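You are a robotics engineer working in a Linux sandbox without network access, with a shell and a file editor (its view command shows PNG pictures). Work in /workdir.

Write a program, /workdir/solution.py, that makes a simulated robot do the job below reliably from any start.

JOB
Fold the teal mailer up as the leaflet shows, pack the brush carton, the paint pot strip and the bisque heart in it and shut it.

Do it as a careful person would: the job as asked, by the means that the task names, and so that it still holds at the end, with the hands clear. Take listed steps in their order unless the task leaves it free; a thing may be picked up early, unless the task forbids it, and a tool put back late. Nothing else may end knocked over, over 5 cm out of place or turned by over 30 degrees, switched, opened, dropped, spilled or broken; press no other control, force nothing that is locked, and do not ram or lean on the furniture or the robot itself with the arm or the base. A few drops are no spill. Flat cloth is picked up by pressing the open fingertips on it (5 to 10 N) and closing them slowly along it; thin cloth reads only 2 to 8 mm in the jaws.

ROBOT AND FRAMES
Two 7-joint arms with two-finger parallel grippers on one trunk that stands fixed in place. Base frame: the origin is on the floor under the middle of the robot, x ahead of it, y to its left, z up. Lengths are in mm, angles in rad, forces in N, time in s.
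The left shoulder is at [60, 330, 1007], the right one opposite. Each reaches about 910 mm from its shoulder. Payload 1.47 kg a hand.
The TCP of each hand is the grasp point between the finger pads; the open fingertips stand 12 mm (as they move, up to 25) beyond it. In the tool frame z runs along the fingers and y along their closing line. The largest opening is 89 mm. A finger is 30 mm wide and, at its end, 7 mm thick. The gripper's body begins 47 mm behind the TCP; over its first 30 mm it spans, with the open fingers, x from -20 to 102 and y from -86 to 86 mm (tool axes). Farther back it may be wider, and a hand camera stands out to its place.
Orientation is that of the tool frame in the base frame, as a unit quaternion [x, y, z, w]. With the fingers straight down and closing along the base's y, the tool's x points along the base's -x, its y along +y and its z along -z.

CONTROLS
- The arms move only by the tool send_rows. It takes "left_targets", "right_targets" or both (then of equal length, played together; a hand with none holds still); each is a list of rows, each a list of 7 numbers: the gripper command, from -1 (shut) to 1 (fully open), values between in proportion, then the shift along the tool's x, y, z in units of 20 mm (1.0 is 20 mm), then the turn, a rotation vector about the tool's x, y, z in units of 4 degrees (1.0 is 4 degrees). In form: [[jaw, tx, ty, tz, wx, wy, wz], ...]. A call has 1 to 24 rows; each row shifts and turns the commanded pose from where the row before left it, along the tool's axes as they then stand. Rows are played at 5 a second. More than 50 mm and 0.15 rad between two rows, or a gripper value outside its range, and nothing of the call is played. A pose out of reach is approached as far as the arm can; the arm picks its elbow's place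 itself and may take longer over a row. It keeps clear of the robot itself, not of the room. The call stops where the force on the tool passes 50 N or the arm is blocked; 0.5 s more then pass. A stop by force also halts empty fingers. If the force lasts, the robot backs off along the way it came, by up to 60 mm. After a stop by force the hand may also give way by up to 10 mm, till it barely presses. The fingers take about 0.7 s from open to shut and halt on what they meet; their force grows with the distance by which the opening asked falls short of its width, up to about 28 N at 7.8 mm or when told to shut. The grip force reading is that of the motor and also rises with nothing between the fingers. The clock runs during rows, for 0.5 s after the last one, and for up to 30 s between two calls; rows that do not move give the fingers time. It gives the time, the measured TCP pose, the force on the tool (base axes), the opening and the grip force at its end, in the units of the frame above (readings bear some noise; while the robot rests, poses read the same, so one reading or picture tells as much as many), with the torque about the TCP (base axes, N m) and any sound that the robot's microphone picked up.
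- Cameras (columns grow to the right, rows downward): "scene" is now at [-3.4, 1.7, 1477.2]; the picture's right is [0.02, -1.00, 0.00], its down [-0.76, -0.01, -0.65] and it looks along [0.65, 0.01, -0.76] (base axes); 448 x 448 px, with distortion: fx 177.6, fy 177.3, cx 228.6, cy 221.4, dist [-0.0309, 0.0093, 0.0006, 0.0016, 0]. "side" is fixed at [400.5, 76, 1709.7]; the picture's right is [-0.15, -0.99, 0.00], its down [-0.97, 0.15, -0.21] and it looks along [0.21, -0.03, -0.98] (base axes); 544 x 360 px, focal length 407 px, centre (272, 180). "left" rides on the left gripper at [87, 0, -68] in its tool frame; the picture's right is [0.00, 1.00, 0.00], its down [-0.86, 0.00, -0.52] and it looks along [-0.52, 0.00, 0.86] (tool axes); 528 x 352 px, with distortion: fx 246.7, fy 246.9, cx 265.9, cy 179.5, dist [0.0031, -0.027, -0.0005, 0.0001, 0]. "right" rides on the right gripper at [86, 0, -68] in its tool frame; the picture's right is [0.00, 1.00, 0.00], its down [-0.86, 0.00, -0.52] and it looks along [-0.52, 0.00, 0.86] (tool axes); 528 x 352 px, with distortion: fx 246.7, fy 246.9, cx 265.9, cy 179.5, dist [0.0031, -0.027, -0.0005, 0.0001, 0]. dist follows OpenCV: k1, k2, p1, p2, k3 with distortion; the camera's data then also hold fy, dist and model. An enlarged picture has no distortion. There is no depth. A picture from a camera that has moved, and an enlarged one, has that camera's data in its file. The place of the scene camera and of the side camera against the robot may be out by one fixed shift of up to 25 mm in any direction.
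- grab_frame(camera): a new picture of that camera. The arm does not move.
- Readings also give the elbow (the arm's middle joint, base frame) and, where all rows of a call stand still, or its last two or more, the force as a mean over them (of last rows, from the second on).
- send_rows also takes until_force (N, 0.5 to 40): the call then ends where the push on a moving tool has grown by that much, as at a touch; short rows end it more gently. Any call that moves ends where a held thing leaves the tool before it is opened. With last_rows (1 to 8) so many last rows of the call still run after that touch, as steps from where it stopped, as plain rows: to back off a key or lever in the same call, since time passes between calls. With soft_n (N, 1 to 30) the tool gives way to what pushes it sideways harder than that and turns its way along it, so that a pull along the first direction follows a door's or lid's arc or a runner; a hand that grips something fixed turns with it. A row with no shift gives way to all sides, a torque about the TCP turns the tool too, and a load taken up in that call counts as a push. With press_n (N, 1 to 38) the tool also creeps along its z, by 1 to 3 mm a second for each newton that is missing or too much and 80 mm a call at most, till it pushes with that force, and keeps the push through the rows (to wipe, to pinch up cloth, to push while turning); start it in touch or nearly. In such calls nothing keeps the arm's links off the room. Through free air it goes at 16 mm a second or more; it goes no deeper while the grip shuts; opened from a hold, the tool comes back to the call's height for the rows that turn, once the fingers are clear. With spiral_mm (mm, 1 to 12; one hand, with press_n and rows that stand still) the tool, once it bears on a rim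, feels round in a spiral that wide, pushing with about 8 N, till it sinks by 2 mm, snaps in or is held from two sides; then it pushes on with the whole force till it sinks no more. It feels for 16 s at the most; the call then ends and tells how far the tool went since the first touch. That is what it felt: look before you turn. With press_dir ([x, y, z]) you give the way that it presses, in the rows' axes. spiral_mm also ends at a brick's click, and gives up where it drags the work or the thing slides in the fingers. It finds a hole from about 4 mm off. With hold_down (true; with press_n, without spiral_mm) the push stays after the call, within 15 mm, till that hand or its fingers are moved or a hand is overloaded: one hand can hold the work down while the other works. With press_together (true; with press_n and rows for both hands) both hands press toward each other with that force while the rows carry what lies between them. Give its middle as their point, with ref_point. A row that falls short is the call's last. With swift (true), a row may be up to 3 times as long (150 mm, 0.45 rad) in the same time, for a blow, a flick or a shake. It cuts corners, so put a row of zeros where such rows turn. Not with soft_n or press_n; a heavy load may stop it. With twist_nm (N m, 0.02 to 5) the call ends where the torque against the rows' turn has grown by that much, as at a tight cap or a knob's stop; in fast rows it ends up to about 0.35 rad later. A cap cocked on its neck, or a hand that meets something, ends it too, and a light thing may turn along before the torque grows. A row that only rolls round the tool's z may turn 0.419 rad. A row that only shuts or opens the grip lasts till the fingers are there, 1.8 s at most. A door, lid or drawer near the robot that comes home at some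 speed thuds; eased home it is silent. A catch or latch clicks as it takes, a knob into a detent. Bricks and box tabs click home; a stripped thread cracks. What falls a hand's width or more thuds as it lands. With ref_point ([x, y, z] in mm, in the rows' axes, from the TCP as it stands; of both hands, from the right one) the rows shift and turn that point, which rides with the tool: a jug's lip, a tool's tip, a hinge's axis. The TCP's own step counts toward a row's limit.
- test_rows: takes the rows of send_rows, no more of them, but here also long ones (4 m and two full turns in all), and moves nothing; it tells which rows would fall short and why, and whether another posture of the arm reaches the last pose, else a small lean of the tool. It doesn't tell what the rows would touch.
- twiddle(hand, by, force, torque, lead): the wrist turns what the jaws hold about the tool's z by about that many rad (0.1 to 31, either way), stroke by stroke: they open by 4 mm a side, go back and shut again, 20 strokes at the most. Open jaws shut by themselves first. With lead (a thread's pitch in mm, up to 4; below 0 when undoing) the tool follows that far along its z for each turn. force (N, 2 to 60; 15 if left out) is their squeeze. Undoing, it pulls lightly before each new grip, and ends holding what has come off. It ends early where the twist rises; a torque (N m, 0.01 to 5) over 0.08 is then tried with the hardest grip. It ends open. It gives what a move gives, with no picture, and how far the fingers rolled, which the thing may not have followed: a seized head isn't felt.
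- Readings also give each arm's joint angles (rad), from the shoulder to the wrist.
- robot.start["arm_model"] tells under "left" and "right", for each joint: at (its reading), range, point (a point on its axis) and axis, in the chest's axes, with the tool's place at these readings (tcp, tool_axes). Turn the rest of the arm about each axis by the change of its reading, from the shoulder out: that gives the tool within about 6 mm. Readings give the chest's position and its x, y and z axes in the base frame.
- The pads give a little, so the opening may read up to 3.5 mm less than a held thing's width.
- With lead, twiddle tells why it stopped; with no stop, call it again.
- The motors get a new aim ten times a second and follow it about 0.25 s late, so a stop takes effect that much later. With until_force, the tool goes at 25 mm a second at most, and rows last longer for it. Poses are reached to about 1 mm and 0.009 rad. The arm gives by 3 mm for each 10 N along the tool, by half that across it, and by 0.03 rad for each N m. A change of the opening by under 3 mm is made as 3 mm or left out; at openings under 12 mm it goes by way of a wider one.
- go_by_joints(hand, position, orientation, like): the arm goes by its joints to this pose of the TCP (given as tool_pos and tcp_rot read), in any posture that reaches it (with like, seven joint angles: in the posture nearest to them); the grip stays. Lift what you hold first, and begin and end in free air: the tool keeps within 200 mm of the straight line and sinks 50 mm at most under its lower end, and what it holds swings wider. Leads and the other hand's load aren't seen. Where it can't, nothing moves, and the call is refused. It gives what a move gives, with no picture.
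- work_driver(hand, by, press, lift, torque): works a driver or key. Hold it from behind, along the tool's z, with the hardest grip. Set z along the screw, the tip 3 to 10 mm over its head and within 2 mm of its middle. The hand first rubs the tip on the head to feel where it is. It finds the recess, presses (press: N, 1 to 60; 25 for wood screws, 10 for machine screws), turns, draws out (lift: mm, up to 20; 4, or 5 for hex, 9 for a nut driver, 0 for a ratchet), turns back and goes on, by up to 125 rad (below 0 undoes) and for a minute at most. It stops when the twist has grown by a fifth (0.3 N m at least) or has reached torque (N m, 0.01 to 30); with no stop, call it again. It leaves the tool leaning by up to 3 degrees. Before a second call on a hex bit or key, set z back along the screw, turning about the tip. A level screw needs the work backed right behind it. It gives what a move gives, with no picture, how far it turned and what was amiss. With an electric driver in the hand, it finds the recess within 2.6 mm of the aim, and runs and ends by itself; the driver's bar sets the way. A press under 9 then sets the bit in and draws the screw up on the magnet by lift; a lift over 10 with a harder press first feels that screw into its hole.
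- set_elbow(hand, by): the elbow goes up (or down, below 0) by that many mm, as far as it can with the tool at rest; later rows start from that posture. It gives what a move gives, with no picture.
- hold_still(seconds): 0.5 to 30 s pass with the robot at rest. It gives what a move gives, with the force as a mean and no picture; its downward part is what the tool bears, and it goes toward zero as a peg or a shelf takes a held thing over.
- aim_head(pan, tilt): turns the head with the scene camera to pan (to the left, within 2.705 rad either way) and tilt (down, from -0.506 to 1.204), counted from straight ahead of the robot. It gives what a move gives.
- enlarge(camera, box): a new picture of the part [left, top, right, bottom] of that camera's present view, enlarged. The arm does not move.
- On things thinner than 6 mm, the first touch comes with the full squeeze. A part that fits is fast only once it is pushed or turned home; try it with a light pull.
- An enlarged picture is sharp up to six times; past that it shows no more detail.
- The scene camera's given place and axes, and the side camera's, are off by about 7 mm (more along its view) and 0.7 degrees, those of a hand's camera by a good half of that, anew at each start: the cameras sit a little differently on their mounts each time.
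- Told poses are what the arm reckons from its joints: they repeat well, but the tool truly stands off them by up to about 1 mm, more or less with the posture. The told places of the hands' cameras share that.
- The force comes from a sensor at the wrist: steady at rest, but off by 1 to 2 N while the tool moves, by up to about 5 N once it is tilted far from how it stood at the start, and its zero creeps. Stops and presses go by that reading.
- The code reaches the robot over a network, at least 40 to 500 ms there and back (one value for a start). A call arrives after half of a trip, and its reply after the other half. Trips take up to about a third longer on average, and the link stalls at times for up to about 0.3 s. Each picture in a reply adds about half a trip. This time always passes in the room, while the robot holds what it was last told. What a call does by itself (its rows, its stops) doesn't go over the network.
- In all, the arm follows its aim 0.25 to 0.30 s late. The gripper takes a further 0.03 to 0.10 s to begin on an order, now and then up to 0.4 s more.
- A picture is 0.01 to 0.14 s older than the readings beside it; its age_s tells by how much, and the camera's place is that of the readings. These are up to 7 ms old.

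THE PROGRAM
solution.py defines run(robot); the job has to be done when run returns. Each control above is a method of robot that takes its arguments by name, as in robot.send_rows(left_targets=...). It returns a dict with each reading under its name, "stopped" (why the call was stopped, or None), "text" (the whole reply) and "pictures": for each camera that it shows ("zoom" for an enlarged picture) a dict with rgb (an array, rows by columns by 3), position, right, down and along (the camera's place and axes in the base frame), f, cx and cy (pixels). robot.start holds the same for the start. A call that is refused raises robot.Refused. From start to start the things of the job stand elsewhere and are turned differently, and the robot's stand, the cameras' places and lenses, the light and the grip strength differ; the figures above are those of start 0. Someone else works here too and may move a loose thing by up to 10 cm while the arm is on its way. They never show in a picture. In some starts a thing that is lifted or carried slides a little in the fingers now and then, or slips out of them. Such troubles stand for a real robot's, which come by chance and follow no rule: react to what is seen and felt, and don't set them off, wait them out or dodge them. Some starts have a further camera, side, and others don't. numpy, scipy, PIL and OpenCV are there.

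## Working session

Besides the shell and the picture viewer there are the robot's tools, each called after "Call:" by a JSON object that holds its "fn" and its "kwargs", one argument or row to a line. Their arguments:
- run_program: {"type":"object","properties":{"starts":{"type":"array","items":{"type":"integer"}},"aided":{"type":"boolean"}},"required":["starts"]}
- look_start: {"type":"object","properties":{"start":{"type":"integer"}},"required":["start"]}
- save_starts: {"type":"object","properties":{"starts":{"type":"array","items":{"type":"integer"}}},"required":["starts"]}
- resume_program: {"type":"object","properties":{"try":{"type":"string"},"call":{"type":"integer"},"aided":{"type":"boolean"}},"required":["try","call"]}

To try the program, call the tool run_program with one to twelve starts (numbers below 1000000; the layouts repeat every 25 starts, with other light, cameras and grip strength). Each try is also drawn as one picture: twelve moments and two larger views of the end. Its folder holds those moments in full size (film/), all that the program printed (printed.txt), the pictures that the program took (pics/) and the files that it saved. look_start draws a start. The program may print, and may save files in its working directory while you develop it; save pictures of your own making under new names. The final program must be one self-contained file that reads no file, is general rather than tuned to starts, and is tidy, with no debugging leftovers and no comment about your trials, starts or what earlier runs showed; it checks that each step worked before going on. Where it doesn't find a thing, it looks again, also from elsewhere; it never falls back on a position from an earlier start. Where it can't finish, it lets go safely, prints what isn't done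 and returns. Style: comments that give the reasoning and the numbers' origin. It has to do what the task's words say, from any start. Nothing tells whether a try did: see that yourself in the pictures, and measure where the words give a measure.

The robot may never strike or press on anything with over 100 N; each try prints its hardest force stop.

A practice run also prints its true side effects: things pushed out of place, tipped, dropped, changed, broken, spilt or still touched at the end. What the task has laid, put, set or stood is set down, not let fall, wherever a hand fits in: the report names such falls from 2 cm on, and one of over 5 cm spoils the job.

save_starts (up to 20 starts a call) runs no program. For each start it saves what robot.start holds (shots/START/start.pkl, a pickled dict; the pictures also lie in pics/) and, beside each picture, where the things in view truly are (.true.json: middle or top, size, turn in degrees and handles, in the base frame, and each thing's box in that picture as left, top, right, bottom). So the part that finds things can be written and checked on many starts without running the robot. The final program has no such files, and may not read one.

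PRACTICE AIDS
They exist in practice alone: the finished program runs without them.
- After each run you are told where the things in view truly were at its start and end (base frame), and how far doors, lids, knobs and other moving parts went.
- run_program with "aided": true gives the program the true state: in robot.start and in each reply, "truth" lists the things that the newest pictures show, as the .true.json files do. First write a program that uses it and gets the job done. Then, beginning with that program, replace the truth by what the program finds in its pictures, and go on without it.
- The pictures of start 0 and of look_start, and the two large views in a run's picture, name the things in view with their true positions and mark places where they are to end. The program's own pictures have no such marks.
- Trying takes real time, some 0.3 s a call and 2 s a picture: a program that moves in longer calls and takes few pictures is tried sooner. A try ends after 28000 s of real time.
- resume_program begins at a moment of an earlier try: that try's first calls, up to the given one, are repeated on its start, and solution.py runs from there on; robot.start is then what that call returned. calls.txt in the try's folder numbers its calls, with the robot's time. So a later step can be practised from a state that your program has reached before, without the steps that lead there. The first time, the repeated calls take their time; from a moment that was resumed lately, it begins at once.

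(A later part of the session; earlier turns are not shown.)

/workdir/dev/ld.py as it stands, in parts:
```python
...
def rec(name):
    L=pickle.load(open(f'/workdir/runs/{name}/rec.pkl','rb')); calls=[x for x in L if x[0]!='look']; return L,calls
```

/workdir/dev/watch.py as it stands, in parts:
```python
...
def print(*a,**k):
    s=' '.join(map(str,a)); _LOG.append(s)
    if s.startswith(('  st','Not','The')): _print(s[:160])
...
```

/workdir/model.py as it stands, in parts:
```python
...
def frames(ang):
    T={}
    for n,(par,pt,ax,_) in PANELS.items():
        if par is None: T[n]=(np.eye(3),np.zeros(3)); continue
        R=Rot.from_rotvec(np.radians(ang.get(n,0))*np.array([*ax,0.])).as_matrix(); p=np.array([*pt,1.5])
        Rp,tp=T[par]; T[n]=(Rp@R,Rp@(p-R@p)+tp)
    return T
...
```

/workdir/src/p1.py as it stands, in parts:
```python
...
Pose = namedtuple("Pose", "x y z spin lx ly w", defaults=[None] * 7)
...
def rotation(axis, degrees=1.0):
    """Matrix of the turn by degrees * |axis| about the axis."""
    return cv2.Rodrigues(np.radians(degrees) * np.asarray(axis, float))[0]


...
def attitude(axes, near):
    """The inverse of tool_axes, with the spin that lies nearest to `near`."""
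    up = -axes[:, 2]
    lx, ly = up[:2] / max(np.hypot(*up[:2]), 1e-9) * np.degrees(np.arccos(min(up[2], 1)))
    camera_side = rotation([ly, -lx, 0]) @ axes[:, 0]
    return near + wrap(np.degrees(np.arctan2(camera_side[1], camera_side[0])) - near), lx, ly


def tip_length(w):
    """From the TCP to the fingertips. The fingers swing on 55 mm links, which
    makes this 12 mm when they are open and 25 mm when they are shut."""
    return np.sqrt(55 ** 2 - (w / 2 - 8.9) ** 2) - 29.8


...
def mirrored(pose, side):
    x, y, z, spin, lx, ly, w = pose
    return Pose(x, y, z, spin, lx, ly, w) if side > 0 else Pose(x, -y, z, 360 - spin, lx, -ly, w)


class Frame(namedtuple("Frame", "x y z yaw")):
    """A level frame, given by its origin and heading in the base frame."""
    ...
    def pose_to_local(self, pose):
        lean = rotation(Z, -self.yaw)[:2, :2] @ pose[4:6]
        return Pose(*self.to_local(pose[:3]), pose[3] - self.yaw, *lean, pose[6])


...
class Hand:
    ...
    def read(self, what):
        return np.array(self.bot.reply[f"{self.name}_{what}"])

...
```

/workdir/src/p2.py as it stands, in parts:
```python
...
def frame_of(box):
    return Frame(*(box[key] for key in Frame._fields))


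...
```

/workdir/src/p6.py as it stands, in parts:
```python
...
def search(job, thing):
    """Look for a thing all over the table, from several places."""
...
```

```bash
cd /workdir && cat src/p1.py
```

```text
"""Fold the teal mailer, pack the three things in it and shut it.

The order is the leaflet's: back and front wall up, ears in, side walls up and
rolled over till their tabs latch, (pack,) wings and tuck flap in, lid shut.
Every step is followed by a look: a jointed model of the mailer is fitted to the
pictures, which gives its place for the next step and the angle of each crease.

Lengths are in mm, angles in degrees, forces in N. The box frame has its origin
on the table under the middle of the mailer's floor, X towards the lid, Y to the
left. Each hand takes its poses in its own version of that frame, which is
mirrored in Y for the right hand, so one routine serves both sides.
"""
import itertools
import re
from collections import namedtuple
from contextlib import suppress
from functools import cache, partial

import cv2
import numpy as np
from scipy import ndimage
from scipy.spatial import cKDTree
from scipy.spatial.transform import Rotation


class Failed(Exception):
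    """A step did not work."""


# ------------------------------------------------------------------- geometry

X, Y, Z = np.eye(3)

# A hand's pose. x, y, z: the middle between the fingertips. spin: the bearing of
# the camera's side, not wrapped, since the wrist only turns from about 165 to 500.
# lx, ly: the lean of the gripper's body from upright towards +X and +Y.
# w: the opening. None keeps a value as it is.
Pose = namedtuple("Pose", "x y z spin lx ly w", defaults=[None] * 7)

OPEN = 88.8  # the jaws' widest opening


def unit(vector):
    return np.asarray(vector, float) / np.linalg.norm(vector)


def rotation(axis, degrees=1.0):
    """Matrix of the turn by degrees * |axis| about the axis."""
    return cv2.Rodrigues(np.radians(degrees) * np.asarray(axis, float))[0]


def cos_sin(degrees):
    return np.cos(np.radians(degrees)), np.sin(np.radians(degrees))


def wrap(degrees, period=360):
    return (degrees + period / 2) % period - period / 2


def tool_axes(spin, lx, ly):
    camera_side = np.array([*cos_sin(spin), 0])
    return rotation([-ly, lx, 0]) @ np.column_stack([camera_side, np.cross(-Z, camera_side), -Z])


def attitude(axes, near):
    """The inverse of tool_axes, with the spin that lies nearest to `near`."""
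    up = -axes[:, 2]
    lx, ly = up[:2] / max(np.hypot(*up[:2]), 1e-9) * np.degrees(np.arccos(min(up[2], 1)))
    camera_side = rotation([ly, -lx, 0]) @ axes[:, 0]
    return near + wrap(np.degrees(np.arctan2(camera_side[1], camera_side[0])) - near), lx, ly


def tip_length(w):
    """From the TCP to the fingertips. The fingers swing on 55 mm links, which
    makes this 12 mm when they are open and 25 mm when they are shut."""
    return np.sqrt(55 ** 2 - (w / 2 - 8.9) ** 2) - 29.8


def tool_place(pose):
    """TCP and tool axes of a pose."""
    axes = tool_axes(*pose[3:6])
    return np.array(pose[:3]) - axes[:, 2] * tip_length(pose[6]), axes


def swung(pose, point, axis, degrees):
    """The pose, carried round a hinge."""
    turn = rotation(axis, degrees)
    tip = point + turn @ (np.array(pose[:3]) - point)
    return Pose(*tip, *attitude(turn @ tool_axes(*pose[3:6]), pose[3]), pose[6])


def opened(pose, w):
    """The pose with another opening, and the TCP left where it is."""
    tcp, axes = tool_place(pose)
    return Pose(*(tcp + axes[:, 2] * tip_length(w)), *pose[3:6], w)


def backed(pose, mm):
    """The pose, drawn back along the fingers."""
    return Pose(*(pose[:3] - mm * tool_axes(*pose[3:6])[:, 2]), *pose[3:])


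def mirrored(pose, side):
    x, y, z, spin, lx, ly, w = pose
    return Pose(x, y, z, spin, lx, ly, w) if side > 0 else Pose(x, -y, z, 360 - spin, lx, -ly, w)


class Frame(namedtuple("Frame", "x y z yaw")):
    """A level frame, given by its origin and heading in the base frame."""

    def to_base(self, points):
        return np.asarray(points, float) @ rotation(Z, self.yaw).T + self[:3]

    def to_local(self, points):
        return (np.asarray(points, float) - self[:3]) @ rotation(Z, self.yaw)

    def pose_to_base(self, pose):
        lean = rotation(Z, self.yaw)[:2, :2] @ pose[4:6]
        return Pose(*self.to_base(pose[:3]), pose[3] + self.yaw, *lean, pose[6])

    def pose_to_local(self, pose):
        lean = rotation(Z, -self.yaw)[:2, :2] @ pose[4:6]
        return Pose(*self.to_local(pose[:3]), pose[3] - self.yaw, *lean, pose[6])


# --------------------------------------------------------------- arms and hands

FLY_HEIGHT = 250  # for moves by joints: 50 mm over the upright lid and the socket post
EASY_SWIVEL = 35  # the elbow's swivel that leaves the most room to the joints' limits


class Arm:
    """One arm's kinematics in the base frame, from the robot's own arm model."""

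    SHOULDER, ELBOW, WRIST = 0, 3, 5  # the joints whose points are these places

    def __init__(self, start, name):
        model, chest = start["arm_model"][name], np.array(start["chest axes"])
        self.at = np.array(model["at"])
        self.low, self.high = np.array(model["range"]).T
        self.points = model["point"] @ chest + start["chest position"]
        self.axes = model["axis"] @ chest
        self.tcp = model["tcp"] @ chest + start["chest position"]
        self.tool = (model["tool_axes"] @ chest).T
        self.shoulder = self.points[self.SHOULDER]

    def forward(self, joints):
        """TCP, tool axes, and a point and the direction of each joint's axis."""
        turn, shift, points, axes = np.eye(3), np.zeros(3), [], []
        for point, axis, angle in zip(self.points, self.axes, np.degrees(joints - self.at)):
            points.append(turn @ point + shift)
            axes.append(turn @ axis)
            turn = turn @ rotation(axis, angle)
            shift = points[-1] - turn @ point
        return turn @ self.tcp + shift, turn @ self.tool, np.array(points), np.array(axes)

    def swivel(self, points):
        """How far the elbow is swung outwards about the line from shoulder to wrist
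        (0 is straight up), and that angle's gradient by the elbow's place, in rad/mm."""
        line = unit(points[self.WRIST] - self.shoulder)
        across = unit(np.cross(Z, line))
        up, out = np.cross(line, across), across * np.sign(self.shoulder[1])
        a, b = (points[self.ELBOW] - self.shoulder) @ np.array([out, up]).T
        return np.degrees(np.arctan2(a, b)), (b * out - a * up) / (a * a + b * b)

    def solve(self, joints, pose, swivel=None):
        """The joint angles nearest to `joints` that give a base-frame pose, and a swivel if one is
        asked for (Newton's method). None where the pose is out of reach."""
        goal, goal_axes = tool_place(pose)
        joints = np.array(joints, float)
        for _ in range(40):
            tcp, tool, points, axes = self.forward(joints)
            error = np.r_[(goal - tcp) / 300, Rotation.from_matrix(goal_axes @ tool.T).as_rotvec()]
            slope = np.vstack([np.cross(axes, tcp - points).T / 300, axes.T])
            if swivel is not None:
                angle, gradient = self.swivel(points)
                elbow = np.cross(axes[:3], points[self.ELBOW] - points[:3]) @ gradient
                error, slope = np.r_[error, np.radians(swivel - angle)], np.vstack([slope, np.r_[elbow, 0, 0, 0, 0]])
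            if np.abs(error).max() < 2e-3:
                return joints
            step = np.linalg.solve(slope.T @ slope + 1e-4 * np.eye(7), slope.T @ error)
            joints += step * min(1, 0.2 / np.abs(step).max())
        return None

    def posture(self, pose, swivel):
        """The everyday posture for a pose: neither shoulder nor wrist flipped over.
        None if out of reach or within 0.15 rad of a joint's limit."""
        roll = np.radians(mirrored(pose, np.sign(self.shoulder[1])).spin - 330)  # the last joint's middle
        for bend in (1.2, -0.6)[:1 + (np.hypot(pose.lx, pose.ly) > 40)]:  # a flat tool may bend the wrist back
            joints = self.solve([-0.8, 0.7, 1.1, 1.7, -0.4, bend, roll], pose, swivel)
            if (joints is not None and joints[1] > 0 and abs(joints[4]) < 2
                    and np.minimum(joints - self.low, self.high - joints).min() > 0.15):
                return joints
        return None


class Hand:
    """One gripper. It takes and tells poses in its own version of bot.frame."""

    def __init__(self, bot, name):
        self.bot, self.name = bot, name
        self.side = 1 if name == "left" else -1
        self.arm = Arm(bot.reply, name)
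        self.holds = None  # what it is meant to have in its jaws
        self.presses = False  # whether it holds the mailer down
        self.aim = Pose(spin=180, w=OPEN)  # the commanded pose, in the base frame
        self.sync()

    def read(self, what):
        return np.array(self.bot.reply[f"{self.name}_{what}"])

    @property
    def width(self):
        return float(self.read("grip_width"))

    @property
    def other(self):
        return self.bot.right if self.side > 0 else self.bot.left

    def to_own(self, pose):
        return mirrored(self.bot.frame.pose_to_local(pose), self.side)

    def to_base(self, pose, after=None):
        """An own pose in the base frame; its gaps are filled from `after`, or the present aim."""
        kept = self.to_own(after or self.aim)
        pose = [old if new is None else new for new, old in zip(pose, kept)]
        return self.bot.frame.pose_to_base(mirrored(pose, self.side))

    def measured(self, w):
        """The measured pose in the base frame, for an opening w."""
        axes = Rotation.from_quat(self.read("tcp_rot")).as_matrix()
        return Pose(*(self.read("tool_pos") + axes[:, 2] * tip_length(w)), *attitude(axes, self.aim.spin), w)

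    @property
    def pose(self):
        return self.to_own(self.aim)

    @property
    def true_pose(self):
        return self.to_own(self.measured(self.width))

    def sync(self):
        self.aim = self.measured(self.aim.w)

    def go(self, *way, **options):
        return self.bot.move({self: way}, **options)

    def jump(self, joints, aim):
        """Go by joints to a base-frame pose."""
        tcp, axes = tool_place(aim)
        self.bot.call("go_by_joints", hand=self.name, position=tcp.tolist(),
                      orientation=Rotation.from_matrix(axes).as_quat().tolist(), like=joints.tolist())
        self.aim = aim

    def fly(self, pose, swivel=EASY_SWIVEL):
        """Go by joints, in the everyday posture, to a high pose, or as near to it as is in easy reach."""
        aim = self.to_base(pose)
        for _ in range(30):
            joints = self.arm.posture(aim, swivel)
            if joints is not None and joints[Arm.ELBOW] > 0.95:  # the elbow stays well bent
                return self.jump(joints, aim)
            x, y = aim[:2] + 15 * unit(self.arm.shoulder[:2] - aim[:2])
            aim = aim._replace(x=x, y=y)
        raise Failed(f"the {self.name} hand cannot get over its work")

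    def steer(self, swivel, pose=Pose()):
        """Go straight to a pose in free air, or stay, and end in the everyday posture with that swivel.
        Rows let the elbow drift, and some strokes need it in a certain place to keep off the joints'
        limits. A move by joints bows out by 25 mm for 0.55 rad, so this goes in shorter steps."""
        goal = self.to_base(pose)
        start, end = self.read("joint angles"), self.arm.posture(goal, swivel)
        if end is not None and np.abs(end - start).max() > 0.1:
            count = int(np.abs(end - start)[:6].max() / 0.5) + 2
            poses = np.linspace(self.aim, goal._replace(w=self.aim.w), count)
            for joints, between in zip(np.linspace(start, end, count)[1:], map(Pose._make, poses[1:])):
                joints = self.arm.solve(joints, between)
                if joints is not None:
                    self.jump(joints, between)
        self.go(self.to_own(goal))

    def press_on(self, pose, force=28):
        """Come down on the pose from above and keep pressing there while the other hand works."""
        self.go(pose._replace(z=pose.z + 12))
        self.go(Pose(z=pose.z - 12), step=3, until_force=15)
        down = tool_axes(*self.aim[3:6]).T @ -Z
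        self.bot.call("send_rows", **{self.name + "_targets": [row(self.aim, self.aim)] * 5},
                      press_n=force, press_dir=down.tolist(), hold_down=True)
        self.sync()
        self.presses = True

    def lift_off(self):
        """End a press. The arm's aim lies some 20 mm below the tool then, so it must rise by more."""
        self.presses = False
        self.go(Pose(z=self.pose.z + 34), step=12)
        self.sync()

    def set_down(self):
        """Lower the thing in the jaws till it stands, and open them by 5 mm a side."""
        self.go(Pose(z=-4), step=2.5, until_force=4)
        self.holds = None
        self.go(opened(self.pose, min(OPEN, self.width + 10)), step=OPEN)

    def balls(self):
        """Balls (x, y, z, radius) that cover the arm and the gripper as they stand."""
        tcp, axes = tool_place(self.measured(self.width))
        points = self.arm.forward(self.read("joint angles"))[2]
        chain = [points[Arm.SHOULDER], points[Arm.ELBOW], points[Arm.WRIST], tcp - 250 * axes[:, 2]]
        links = np.vstack([np.linspace(a, b, 7) for a, b in zip(chain, chain[1:])])
        gripper = gripper_balls(self.width)
        return np.vstack([np.c_[links, np.full(len(links), 85)],
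                          np.c_[gripper[:, :3] @ axes.T + tcp, gripper[:, 3]]])


@cache
def gripper_balls(w):
    """Balls that cover the gripper, in the tool frame. Its sizes are those of the robot's
    description: fingers 30 wide, knuckles out to 86, the body from 47 behind the TCP."""
    tip, knuckle = tip_length(w), 45 + 27 * np.sin(np.pi / 2 * w / OPEN)
    balls = [(0, y, z, 46) for y in (-26, 26) for z in range(-95, -160, -25)]  # body
    balls += [(0, 0, z, 54) for z in range(-175, -280, -25)]  # wrist
    balls += [(88, 0, -68, 28), (108, 0, -100, 36), (72, 0, -135, 32)]  # camera and its bracket
    for s in (1, -1):
        base = (0, s * (w / 2 + 8), tip - 52, 22)
        balls += [(x, s * (w / 2 + 6), z, 15) for x in (-7, 7) for z in np.linspace(tip - 5, tip - 45, 5)]
        balls += list(np.linspace(base, (0, s * knuckle, -62, 24), 3)) + [(0, s * 35, -65, 32)]
    return np.array(balls, float)


def row(start, end):
    """The row of send_rows that leads from one base-frame pose to the next."""
    (p0, axes0), (p1, axes1) = tool_place(start), tool_place(end)
    turn = np.degrees(Rotation.from_matrix(axes0.T @ axes1).as_rotvec())
    return np.r_[np.clip(2 * end[6] / OPEN - 1, -1, 1), axes0.T @ (p1 - p0) / 20, turn / 4].tolist()


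class Bot:
    """The robot: its latest readings, its two hands and the frame that they work in."""

    def __init__(self, robot):
        self.robot, self.reply = robot, robot.start
        self.frame = Frame(0, 0, 0, 0)
        self.left, self.right = Hand(self, "left"), Hand(self, "right")
        self.hands = (self.left, self.right)
        self.clicks = 0

    def call(self, control, **arguments):
        try:
            reply = getattr(self.robot, control)(**arguments)
        except self.robot.Refused as refusal:
            raise Failed(f"the robot refused {control}: {refusal}") from refusal
        self.reply = {**self.reply, **reply}  # pictures come without readings
        self.clicks += bool(re.search("heard.*click", reply["text"]))
        return reply

    def wait(self, seconds):
        self.call("hold_still", seconds=seconds)

    def both(self, *way, **options):
        """Both hands go the same way, as mirror images."""
        return self.move({hand: way for hand in self.hands}, **options)

    def move(self, ways, step=35, turn=8, **options):
        """Take hands through their lists of poses, side by side, by at most `step` mm and `turn`
        degrees a row. Tells whether a touch that was asked for (until_force) ended the move."""
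        goals = {hand: [hand.aim] for hand in ways}
        for poses in itertools.zip_longest(*ways.values(), fillvalue=Pose()):
            for hand, pose in zip(ways, poses):
                goals[hand].append(hand.to_base(pose, after=goals[hand][-1]))
        legs = np.array(list(goals.values()), float).swapaxes(0, 1)[1:]  # leg, hand, pose
        for _ in range(6):
            stop, legs = self.play(list(ways), legs, step, turn, options)
            if not stop:
                return False
            if "as was asked" in stop:
                return True
            # Card that slides through the open jaws is reported like a lost grip; that is no fault.
            if "left the tool" not in stop or any(hand.holds for hand in ways):
                break
        raise Failed(stop)

    def sweep(self, frame, hands, **options):
        """Move the frame to a new place, with hands riding on it."""
        count = int(abs(frame.yaw - self.frame.yaw) / 5) + 1  # arcs, not chords, or two hands would squeeze
        frames = [Frame(*between) for between in np.linspace(self.frame, frame, count + 1)[1:]]
        self.move({hand: [hand.to_own(between.pose_to_base(mirrored(hand.pose, hand.side))) for between in frames]
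                   for hand in hands}, **options)
        self.frame = frame

    def play(self, hands, legs, step, turn, options):
        """Send the rows for the legs. Gives the reason of a stop, if any, and the legs left."""
        track, leg_of_row = [np.array([hand.aim for hand in hands])], []
        for number, leg in enumerate(legs):
            need = max(max(np.linalg.norm(d[:3]) / step, abs(d[6]) / max(step, 3),
                           (abs(d[3]) + np.hypot(*d[4:6])) / turn) for d in leg - track[-1])
            count = max(1, int(np.ceil(need - 1e-6)))
            track += list(np.linspace(track[-1], leg, count + 1)[1:])
            leg_of_row += [number] * count
        for first in range(0, len(leg_of_row), 24):  # a call takes 24 rows at most
            part = np.array(track[first:first + 25]).swapaxes(0, 1)
            rows = {hand.name + "_targets": list(map(row, poses, poses[1:])) for hand, poses in zip(hands, part)}
            stop = self.call("send_rows", **rows, **options)["stopped"]
            if stop:
                found = re.search(r"row (\d+)", stop)
                done = min(int(found[1]) if found else 1, part.shape[1] - 1)
                for hand, poses in zip(hands, part):
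                    hand.aim = Pose(*poses[done])
                    hand.sync()  # a stop makes the measured pose the commanded one
                return stop, legs[leg_of_row[first + done - 1]:]
            for hand, poses in zip(hands, part):
                hand.aim = Pose(*poses[-1])
        for hand in hands:
            miss = np.linalg.norm(tool_place(hand.aim)[0] - hand.read("tool_pos"))
            if miss > 1.5 and np.linalg.norm(hand.read("force")) < 2 and "press_n" not in options:
                hand.sync()  # nothing pushes it aside, so this is where the arm's own aim lies
                if miss > 30:
                    raise Failed(f"the {hand.name} hand fell {miss:.0f} mm short")
        return None, legs[:0]
```

```bash
cd /workdir && cat dev/ld.py dev/watch.py; sed -n '/roll the right wall/,/pack the brush/p' runs/052_start2/log.txt | cut -c1-260
```

```text
for p in '1234567': exec(compile(open(f'/workdir/src/p{p}.py').read(),f'p{p}','exec'))
import pickle,glob
np.set_printoptions(suppress=True,linewidth=200)
def rec(name):
    L=pickle.load(open(f'/workdir/runs/{name}/rec.pkl','rb')); calls=[x for x in L if x[0]!='look']; return L,calls


# ---- dev hook: print fit against truth
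TRUTH={}
TN={'front':'front wall','back':'back wall','lid':'lid','flap':'tuck flap'}
for _s in('left','right'): TN.update({f'{_s} front ear':f'{_s} front ear',f'{_s} back ear':f'{_s} back ear',f'{_s} wall':f'{_s} outer wall',f'{_s} top':f'{_s} wall top',f'{_s} inner':f'{_s} inner wall',f'{_s} wing':f'{_s} lid wing'})
SH=lambda n:''.join(w[0] for w in n.split())+('g' if 'wing' in n else '') if ' ' in n else {'front':'F','back':'B','lid':'L','flap':'T'}[n]
def tell(job,misf=None):
    rec=job.bot.robot; T={}
    for k,a,r in rec.log[-4:]:
        if k in('grab_frame','enlarge'): T.update({t['name']:t for t in r.get('truth',[])})
    b=job.box; out=f"    [{rec.n} t={job.bot.reply['time']:.0f}] ({b['x']:.0f},{b['y']:.0f},{b['yaw']:.1f})"
    if 'teal mailer' in T:
        m=T['teal mailer']; e=frame_of(b).to_local([*m['centre'][:2],0]); out+=f" err({-e[0]:.1f},{-e[1]:.1f},{wrap(b['yaw']-m['yaw']-90):.1f})"
    for n in TN:
        t=T.get('teal mailer '+TN[n]); v=t and t.get('now')
        if abs(b[n])>7 or (v is not None and abs(v)>7): out+=f" {SH(n)}={b[n]:.0f}"+(f"/{v:.0f}" if v is not None else '')
    print(out,'mf',misf,flush=True)
_MF=[]
_misfit=misfit
def misfit(box,views):
    v=_misfit(box,views); _MF.append(round(float(v),2)); return v
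_look=Job.look
def look(job,expected=()):
    rec=job.bot.robot; rec.log.append(('look',dict(box=dict(job.box),expected=dict(expected),mounts={k:v.copy() for k,v in job.eyes.mounts.items()},table=job.table if not hasattr(rec,'tab') else None,who=__import__('sys')._getframe(1).f_code.co_name),{})); rec.tab=1
    if rec.log[-1][1]['table'] is not None: rec.log[-1][1]['table']=dict(vars(job.table),frame=tuple(job.table.frame))
    _MF.clear(); t=_tm.process_time(); _look(job,expected); tell(job,(_MF,round(_tm.process_time()-t,1)))
Job.look=look
_survey=Job.survey
def survey(job):
    _survey(job); tell(job,_MF); t=job.table; print('    table',round(t.z,1),round(t.front),round(t.left),round(t.right),{k.name[:5]:np.round([v.x,v.y,v.yaw]).tolist() for k,v in job.places.items()})
Job.survey=survey
_fetch=fetch
def fetch(job,thing,plan):
    print(f'    [{job.bot.robot.n}] fetch',thing.name,plan.hand.name,plan.grip,plan.action.__name__,np.round(plan.goal).tolist(),'z',round(plan.way[0].z)); return _fetch(job,thing,plan)
_play=Bot.play
def play(bot,hands,legs,step,turn,options):
    stop,left=_play(bot,hands,legs,step,turn,options)
    if stop and 'as was asked' not in stop: print(f'    [{bot.robot.n}] STOP',stop[:200])
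    return stop,left
Bot.play=play
_run=run; _print=print; _LOG=[]
def print(*a,**k):
    s=' '.join(map(str,a)); _LOG.append(s)
    if s.startswith(('  st','Not','The')): _print(s[:160])
def run(robot):
    robot=Rec(robot)
    try: _run(robot)
    finally: open('log.txt','w').write('\n'.join(_LOG)+'\n'); robot.save()
roll the right wall over
    [277] STOP stopped in row 1 (right hand): the held thing left the tool; the commanded pose is now the measured one
    [294 t=519] (590,211,-33.4) err(-0.3,-1.2,0.6) F=91/90 B=89/88 lfe=97/94 lbe=96/94 rfe=90/90 rbe=90 rw=92 rt=90 ri=90/92 mf ([0.42], 1.7)
roll the left wall over
    [303 t=532] (590,211,-33.5) err(0.1,-1.3,0.5) F=90 B=88 lfe=97/94 lbe=96 rfe=90/90 rbe=90/90 rw=92/90 rt=90/87 ri=90/92 mf ([0.31], 1.2)
    [318 t=560] (588,135,20.3) err(-0.4,-0.8,0.3) F=90/90 B=88/89 lfe=97/94 lbe=96 rfe=90/89 rbe=90/89 rw=92/90 rt=90/87 ri=90/92 mf ([0.25], 0.8)
    [334] STOP stopped in row 3 (left hand): the held thing left the tool; the commanded pose is now the measured one
    [354 t=617] (589,133,20.5) err(-0.2,-0.5,0.5) F=90/90 B=87/89 lfe=90/91 lbe=90 lw=52 lt=90 li=90 rfe=90/89 rbe=90/89 rw=92/90 rt=90/87 ri=90/93 mf ([0.91], 1.1)
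    [365 t=634] (590,134,20.4) err(0.8,-0.4,0.4) F=90 B=88 lfe=90 lbe=90/92 lw=54/51 lt=90/57 li=90/58 rfe=90/89 rbe=90 rw=92/90 rt=90/87 ri=90 mf ([0.89], 1.1)
    [380 t=656] (588,135,20.5) err(-0.1,0.2,0.5) F=90/90 B=88/89 lfe=90/91 lbe=90 lw=54 lt=90 li=90 rfe=90/89 rbe=90/89 rw=92/90 rt=90/87 ri=90/93 mf ([0.99], 0.5)
    [404] STOP stopped in row 2 (left hand): the held thing left the tool; the commanded pose is now the measured one
    [416 t=713] (589,134,20.6) err(0.2,0.2,0.6) F=90/90 B=88/89 lfe=90/92 lbe=90 lw=43 lt=90/57 li=90 rfe=90/89 rbe=90/89 rw=92/90 rt=90/86 ri=90/93 mf ([1.17], 0.9)
    [427 t=730] (590,134,20.5) err(1.1,-0.1,0.5) F=89 B=88 lfe=90 lbe=90/93 lw=44/41 lt=90/57 li=90/57 rfe=90/89 rbe=90 rw=92/90 rt=90/86 ri=90 mf ([0.97], 1.2)
    [442 t=752] (588,135,20.6) err(0.2,-0.4,0.6) F=89/90 B=88/89 lfe=90/92 lbe=90 lw=44 lt=90 li=90 rfe=90/89 rbe=90/89 rw=92/90 rt=90/86 ri=90/93 mf ([1.19], 0.8)
    [465] STOP stopped in row 2 (left hand): the held thing left the tool; the commanded pose is now the measured one
    [467] STOP stopped in row 2 (left hand): the held thing left the tool; the commanded pose is now the measured one
    [479 t=811] (590,132,20.4) err(-0.3,-0.7,0.4) F=90/90 B=87/89 lfe=90/89 lbe=90 lw=52 lt=90 li=90 rfe=90/89 rbe=90/89 rw=92/90 rt=90/86 ri=90/93 mf ([0.9], 1.0)
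    [491 t=829] (591,133,20.3) err(0.5,-0.6,0.3) F=90 B=88 lfe=90 lbe=90/86 lw=53/51 lt=90/57 li=90/58 rfe=90/89 rbe=90 rw=92/90 rt=90/86 ri=90 mf ([0.83], 0.9)
    [506 t=851] (588,135,20.4) err(0.1,0.3,0.4) F=90/90 B=88/89 lfe=90/89 lbe=90 lw=53 lt=90 li=90 rfe=90/89 rbe=90/89 rw=92/90 rt=90/86 ri=90/93 mf ([0.96], 0.5)
    [541 t=905] (588,135,20.5) err(-0.2,-1.4,0.5) F=90/90 B=87/89 lfe=90/89 lbe=90 lw=89 lt=90 li=90/88 rfe=90/89 rbe=90/89 rw=92/90 rt=90/86 ri=90/93 mf ([0.17], 0.9)
pack the brush carton
```

```bash
cd /workdir && cat > dev/calls.py <<'EOF'
import sys
exec(open('/workdir/dev/ld.py').read())
def show(name,a,b,side='left',fr=None):
    L,C=rec(name)
    last=None
    # frame: latest look box after index
    idx=0; frames={}
    n=0; box=None
    for k,aa,r in L:
        if k=='look': box=aa['box']; continue
        frames[n]=box; n+=1
    for i in range(a,b):
        k,aa,r=C[i]
        if k in('grab_frame','enlarge'): continue
        f=fr or frame_of(frames[i])
        s=1 if side=='left' else -1
        w=r[f'{side}_grip_width']; ax=Rotation.from_quat(r[f'{side}_tcp_rot']).as_matrix()
        p=Pose(*(np.array(r[f'{side}_tool_pos'])+ax[:,2]*tip_length(w)),*attitude(ax,180+f.yaw if s>0 else 180+f.yaw),w)
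        p=mirrored(f.pose_to_local(p),s)
        F=np.array(r[f'{side}_force'])@rotation(Z,f.yaw); F[1]*=s
        o='right' if side=='left' else 'left'
        Fo=np.array(r[f'{o}_force'])@rotation(Z,f.yaw); Fo[1]*=s
        who=''.join(x[0] for x in('left','right') if f'{x}_targets' in aa); nr=len(aa.get('left_targets') or aa.get('right_targets') or [])
        h=re.search('heard[^\n]*',r['text'])
        print(i,k[:4],who,nr,{x:v for x,v in aa.items() if 'targets' not in x and x not in('position','orientation','like')} or '',np.round(p,1).tolist(),'F',np.round(F,1).tolist(),'Fo',np.round(Fo).tolist(),'g',r[f'{side}_gripper_force'],(r['stopped'] or '')[:40],h[0] if h else '')
if __name__=='__main__':
    a=sys.argv; show(a[1],int(a[2]),int(a[3]),a[4] if len(a)>4 else 'left', Frame(*map(float,a[5].split(','))) if len(a)>5 else None)
EOF
python3 dev/calls.py 052_start2 318 351 left 588,135,749.6,20.3; echo; python3 dev/calls.py 052_start2 506 538 left 588,135,749.6,20.4
```

```text
319 send  0  [47.6, 185.5, 109.9, 249.5, 15.6, 42.2, 0.0] F [-0.1, -0.1, -0.3] Fo [0.0, -1.0, 0.0] g 17.4  
320 go_b  0 {'hand': 'left'} [47.3, 185.5, 110.2, 249.6, 15.6, 42.1, 0.0] F [-0.4, -0.0, -0.6] Fo [0.0, -1.0, 0.0] g 17.7  
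321 go_b  0 {'hand': 'left'} [47.7, 185.4, 110.6, 249.6, 15.6, 42.1, 0.0] F [-0.3, 0.1, -0.3] Fo [0.0, -1.0, 0.0] g 17.8  
322 send  0  [47.3, 185.1, 110.3, 249.6, 15.6, 42.1, 0.0] F [-0.3, 0.0, -0.3] Fo [0.0, -1.0, 0.0] g 17.9  
323 send  0  [-8.4, 215.4, 99.9, 180.0, -0.1, 44.8, 0.0] F [-0.4, 0.4, -0.1] Fo [0.0, -1.0, 0.0] g 18.5  
324 send  0  [-8.4, 224.4, 29.1, 179.9, 0.1, 51.8, 0.0] F [-0.5, -0.0, -0.4] Fo [0.0, -2.0, 0.0] g 17.6  
325 send  0  [-8.3, 224.4, 29.3, 179.9, 0.1, 51.7, 0.0] F [-0.3, -0.1, -0.2] Fo [0.0, -2.0, 1.0] g 18.5  
326 send  0  [-8.4, 176.2, 17.6, 180.0, 0.2, 52.2, 0.0] F [-0.3, 0.1, -0.3] Fo [0.0, -2.0, 0.0] g 17.8  
327 send  0  [-7.6, 181.5, 27.6, 180.1, 0.0, 52.2, 0.0] F [-0.4, 0.9, -0.8] Fo [1.0, -2.0, 1.0] g 17.8  
328 send  0  [-7.7, 92.0, 95.9, 180.1, 0.1, 54.9, 0.0] F [-0.3, 0.9, -0.6] Fo [0.0, -2.0, 0.0] g 17.9  
329 send  0  [-7.9, 102.7, 72.4, 179.9, 0.2, 54.8, 50.5] F [-0.2, 0.5, 0.2] Fo [0.0, -2.0, -0.0] g 0.6  
330 send  0  [-8.0, 80.6, 71.7, 179.9, -0.1, 56.8, 50.5] F [-0.0, 2.5, -0.3] Fo [-0.0, -4.0, 0.0] g 0.0  
331 send  0  [-8.0, 70.0, 63.0, 180.0, -0.1, 44.6, 44.8] F [-0.7, 1.4, 1.2] Fo [0.0, -3.0, -0.0] g 0.0  
332 send  0  [-8.0, 65.6, 52.7, 179.9, 0.1, 24.4, 44.8] F [-0.8, 0.5, 1.2] Fo [0.0, -2.0, -0.0] g 0.6  
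333 send  0  [-8.0, 66.6, 39.6, 180.2, -0.2, 10.3, 38.5] F [-0.7, 0.6, 3.1] Fo [0.0, -2.0, -0.0] g 2.1  
334 send  0  [-7.5, 70.3, 28.6, 180.1, -0.1, -0.3, 30.8] F [-1.2, 0.9, 0.6] Fo [0.0, -2.0, -0.0] g 1.5 stopped in row 3 (left hand): the held t 
335 send  0  [-7.2, 69.1, 28.4, 180.0, -0.1, 0.2, 31.2] F [-0.1, 1.3, 1.7] Fo [-0.0, -3.0, 1.0] g 2.1  
336 send  0  [-7.8, 70.5, 20.0, 180.0, -0.2, 0.3, 28.8] F [0.3, 1.7, 3.4] Fo [-0.0, -3.0, 0.0] g 1.7  
337 send  0  [-8.2, 75.3, 19.4, 179.9, -0.2, 0.4, 21.5] F [0.1, 0.3, 2.3] Fo [-0.0, -2.0, -0.0] g 11.4  
338 send  0  [-8.5, 77.7, 19.5, 180.0, -0.3, 0.8, 19.2] F [-1.0, -2.0, 3.7] Fo [-0.0, 1.0, -0.0] g 15.8  
339 hold  0 {'seconds': 0.5} [-8.5, 77.7, 19.5, 179.8, -0.3, 0.8, 19.2] F [-0.9, -1.8, 3.8] Fo [-0.0, 1.0, -0.0] g 15.5  
340 send  0  [-8.0, 83.0, 18.1, 180.3, -0.1, 0.1, 23.5] F [-0.2, -0.0, -0.3] Fo [0.0, -1.0, -0.0] g 0.0  
341 send  0  [-8.2, 82.1, 8.8, 180.3, -0.1, 0.1, 23.5] F [-0.5, -0.3, 0.0] Fo [0.0, -1.0, 0.0] g 0.2  
342 send  0  [-7.4, 73.4, 9.0, 180.3, -0.1, 0.1, 23.5] F [-0.3, 0.6, 0.0] Fo [0.0, -2.0, 0.0] g 0.2  
343 send  0  [-8.3, 72.5, 78.2, 180.2, -0.2, 0.3, 23.5] F [-0.3, 0.6, -0.8] Fo [1.0, -2.0, 4.0] g 0.1  
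344 send  0  [-0.4, 78.8, 68.2, 180.3, -0.1, 0.2, 0.0] F [-0.5, 0.2, -0.1] Fo [0.0, -2.0, 4.0] g 17.7  
345 send  0  [-0.7, 79.4, 59.8, 180.3, -0.1, 0.2, 0.0] F [-1.2, 1.2, 1.3] Fo [0.0, -2.0, 1.0] g 17.4 stopped in row 7 (left hand): the force  
346 send  0  [0.1, 78.8, 60.0, 180.3, -0.1, 0.2, 0.0] F [-0.8, 0.9, 1.5] Fo [0.0, -2.0, 0.0] g 17.7 stopped in row 5 (left hand): the force  
347 send  0  [-20.5, 149.8, 129.8, 180.2, -0.2, 0.3, 0.0] F [-0.8, -0.1, -0.2] Fo [-0.0, -2.0, 1.0] g 17.8  
348 go_b  0 {'hand': 'left'} [2.1, 162.6, 123.1, 203.7, 5.2, 14.2, 0.0] F [-0.2, 0.2, -0.4] Fo [-0.0, -2.0, 1.0] g 17.8  
349 go_b  0 {'hand': 'left'} [25.2, 174.2, 116.8, 226.9, 10.5, 28.3, 0.0] F [-0.4, -0.0, -0.7] Fo [0.0, -1.0, 0.0] g 18.3  
350 go_b  0 {'hand': 'left'} [47.0, 185.2, 110.0, 249.4, 15.6, 42.2, 0.0] F [-0.6, 0.0, -0.3] Fo [0.0, -1.0, 0.0] g 18.1  

507 send  0  [47.6, 185.6, 110.2, 249.6, 15.8, 42.3, 0.0] F [-0.4, 0.0, -0.6] Fo [0.0, -1.0, 4.0] g 17.0  
508 go_b  0 {'hand': 'left'} [47.3, 185.6, 110.2, 249.5, 15.8, 42.1, 0.0] F [-0.4, 0.3, -0.4] Fo [-0.0, -2.0, 4.0] g 16.9  
509 go_b  0 {'hand': 'left'} [47.6, 186.0, 110.7, 249.5, 15.6, 42.2, 0.0] F [-0.8, 0.2, -0.3] Fo [-0.0, -1.0, 3.0] g 16.4  
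510 send  0  [47.3, 185.9, 110.5, 249.5, 15.8, 42.1, 0.0] F [-0.6, 0.4, -0.4] Fo [-0.0, -1.0, 4.0] g 16.8  
511 send  0  [-8.2, 215.1, 100.7, 179.8, -0.1, 45.3, 0.0] F [-0.6, 0.3, -0.2] Fo [-0.0, -1.0, 4.0] g 17.0  
512 send  0  [-8.6, 224.5, 30.0, 180.0, 0.2, 52.2, 0.0] F [-0.4, 0.3, -0.9] Fo [-0.0, -2.0, 4.0] g 17.4  
513 send  0  [-8.4, 224.6, 30.3, 180.1, 0.1, 52.0, 0.0] F [-0.6, 0.0, -0.6] Fo [1.0, -2.0, 2.0] g 17.2  
514 send  0  [-7.7, 176.0, 18.0, 180.0, 0.2, 52.0, 0.0] F [-0.6, 0.1, -0.5] Fo [-0.0, -1.0, 4.0] g 17.6  
515 send  0  [-8.0, 181.8, 28.1, 180.1, 0.0, 52.1, 0.0] F [-0.7, 0.2, -0.7] Fo [-0.0, -1.0, 3.0] g 16.8  
516 send  0  [-7.8, 92.0, 95.6, 180.1, -0.0, 54.5, 0.0] F [-0.4, 0.4, -0.6] Fo [0.0, -0.0, 2.0] g 17.0  
517 send  0  [-8.1, 103.0, 73.2, 179.8, 0.1, 54.7, 50.5] F [-0.6, 1.2, 0.9] Fo [-0.0, -1.0, 2.0] g 0.0  
518 send  0  [-7.7, 79.3, 69.4, 180.0, -0.1, 56.8, 48.5] F [-0.5, 1.3, 0.4] Fo [0.0, -1.0, 2.0] g 0.5  
519 send  0  [-7.4, 69.8, 61.1, 180.0, 0.0, 44.8, 45.5] F [-0.7, 0.9, -1.4] Fo [0.0, -1.0, 2.0] g 1.0  
520 send  0  [-7.6, 64.7, 50.7, 180.0, -0.2, 24.3, 45.5] F [-1.1, 1.1, -0.9] Fo [0.0, -2.0, 2.0] g 0.5  
521 send  0  [-7.6, 66.4, 38.6, 180.1, -0.0, 10.3, 38.5] F [-0.6, 1.4, -0.8] Fo [-0.0, -2.0, 2.0] g 0.3  
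522 send  0  [-7.5, 69.3, 28.2, 180.0, 0.1, 0.1, 30.8] F [-0.6, 1.9, 1.5] Fo [-0.0, -3.0, 3.0] g 1.7  
523 send  0  [-7.8, 71.0, 18.2, 179.9, 0.1, 0.1, 29.5] F [-1.1, 2.1, 0.9] Fo [-0.0, -2.0, 2.0] g 1.4  
524 send  0  [-8.1, 76.5, 18.2, 179.8, 0.1, -0.1, 18.5] F [-0.4, 1.8, -0.5] Fo [-0.0, -3.0, 2.0] g 3.0  
525 send  0  [-7.5, 80.4, 18.6, 179.9, -0.1, 0.1, 9.5] F [-1.1, 3.4, 2.4] Fo [1.0, -3.0, 1.0] g 15.3  
526 hold  0 {'seconds': 0.5} [-7.4, 80.4, 18.6, 179.7, -0.1, -0.1, 9.5] F [-1.3, 3.4, 2.3] Fo [1.0, -3.0, 1.0] g 14.9  
527 send  0  [-8.1, 89.5, 18.0, 180.1, 0.0, 0.1, 24.5] F [-1.0, -2.1, -1.1] Fo [0.0, 1.0, 2.0] g 1.2  heard: click
528 send  0  [-7.5, 89.4, 9.2, 180.1, -0.1, 0.2, 24.5] F [-0.9, -2.3, 1.4] Fo [0.0, 2.0, 2.0] g 1.8  
529 send  0  [-7.5, 80.1, 8.5, 180.2, 0.1, -0.1, 23.5] F [-0.7, 0.2, -0.6] Fo [1.0, -0.0, 2.0] g 0.0  
530 send  0  [-7.3, 80.5, 77.9, 180.2, -0.1, 0.0, 23.5] F [-0.3, 0.5, 0.1] Fo [1.0, -1.0, 2.0] g 0.0  
531 send  0  [-0.6, 78.5, 67.8, 180.1, 0.0, 0.0, 0.0] F [-0.5, 0.1, -0.3] Fo [-0.0, -1.0, 3.0] g 18.2  
532 send  0  [0.5, 78.3, 60.4, 180.2, 0.0, 0.0, 0.0] F [-0.9, 0.4, 0.6] Fo [1.0, -1.0, 1.0] g 16.2 stopped in row 7 (left hand): the force  
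533 send  0  [0.7, 78.1, 59.9, 180.1, -0.2, 0.0, 0.0] F [-0.9, 0.2, 1.1] Fo [0.0, -1.0, 0.0] g 17.9 stopped in row 6 (left hand): the force  
534 send  0  [-21.2, 150.9, 130.3, 180.1, -0.2, 0.2, 0.0] F [-1.1, 0.2, -0.6] Fo [0.0, -1.0, 0.0] g 17.9  
535 go_b  0 {'hand': 'left'} [1.8, 162.6, 123.7, 203.4, 5.3, 14.0, 0.0] F [-0.8, 0.3, -0.1] Fo [-0.0, -1.0, 1.0] g 17.7  
536 go_b  0 {'hand': 'left'} [24.8, 173.2, 116.4, 226.3, 10.5, 28.1, 0.0] F [-0.7, -0.1, -0.3] Fo [0.0, -1.0, 0.0] g 18.4  
537 go_b  0 {'hand': 'left'} [47.5, 185.7, 109.8, 249.8, 15.8, 42.3, 0.0] F [-0.1, 0.5, -0.3] Fo [-0.0, -1.0, 0.0] g 18.1  
```

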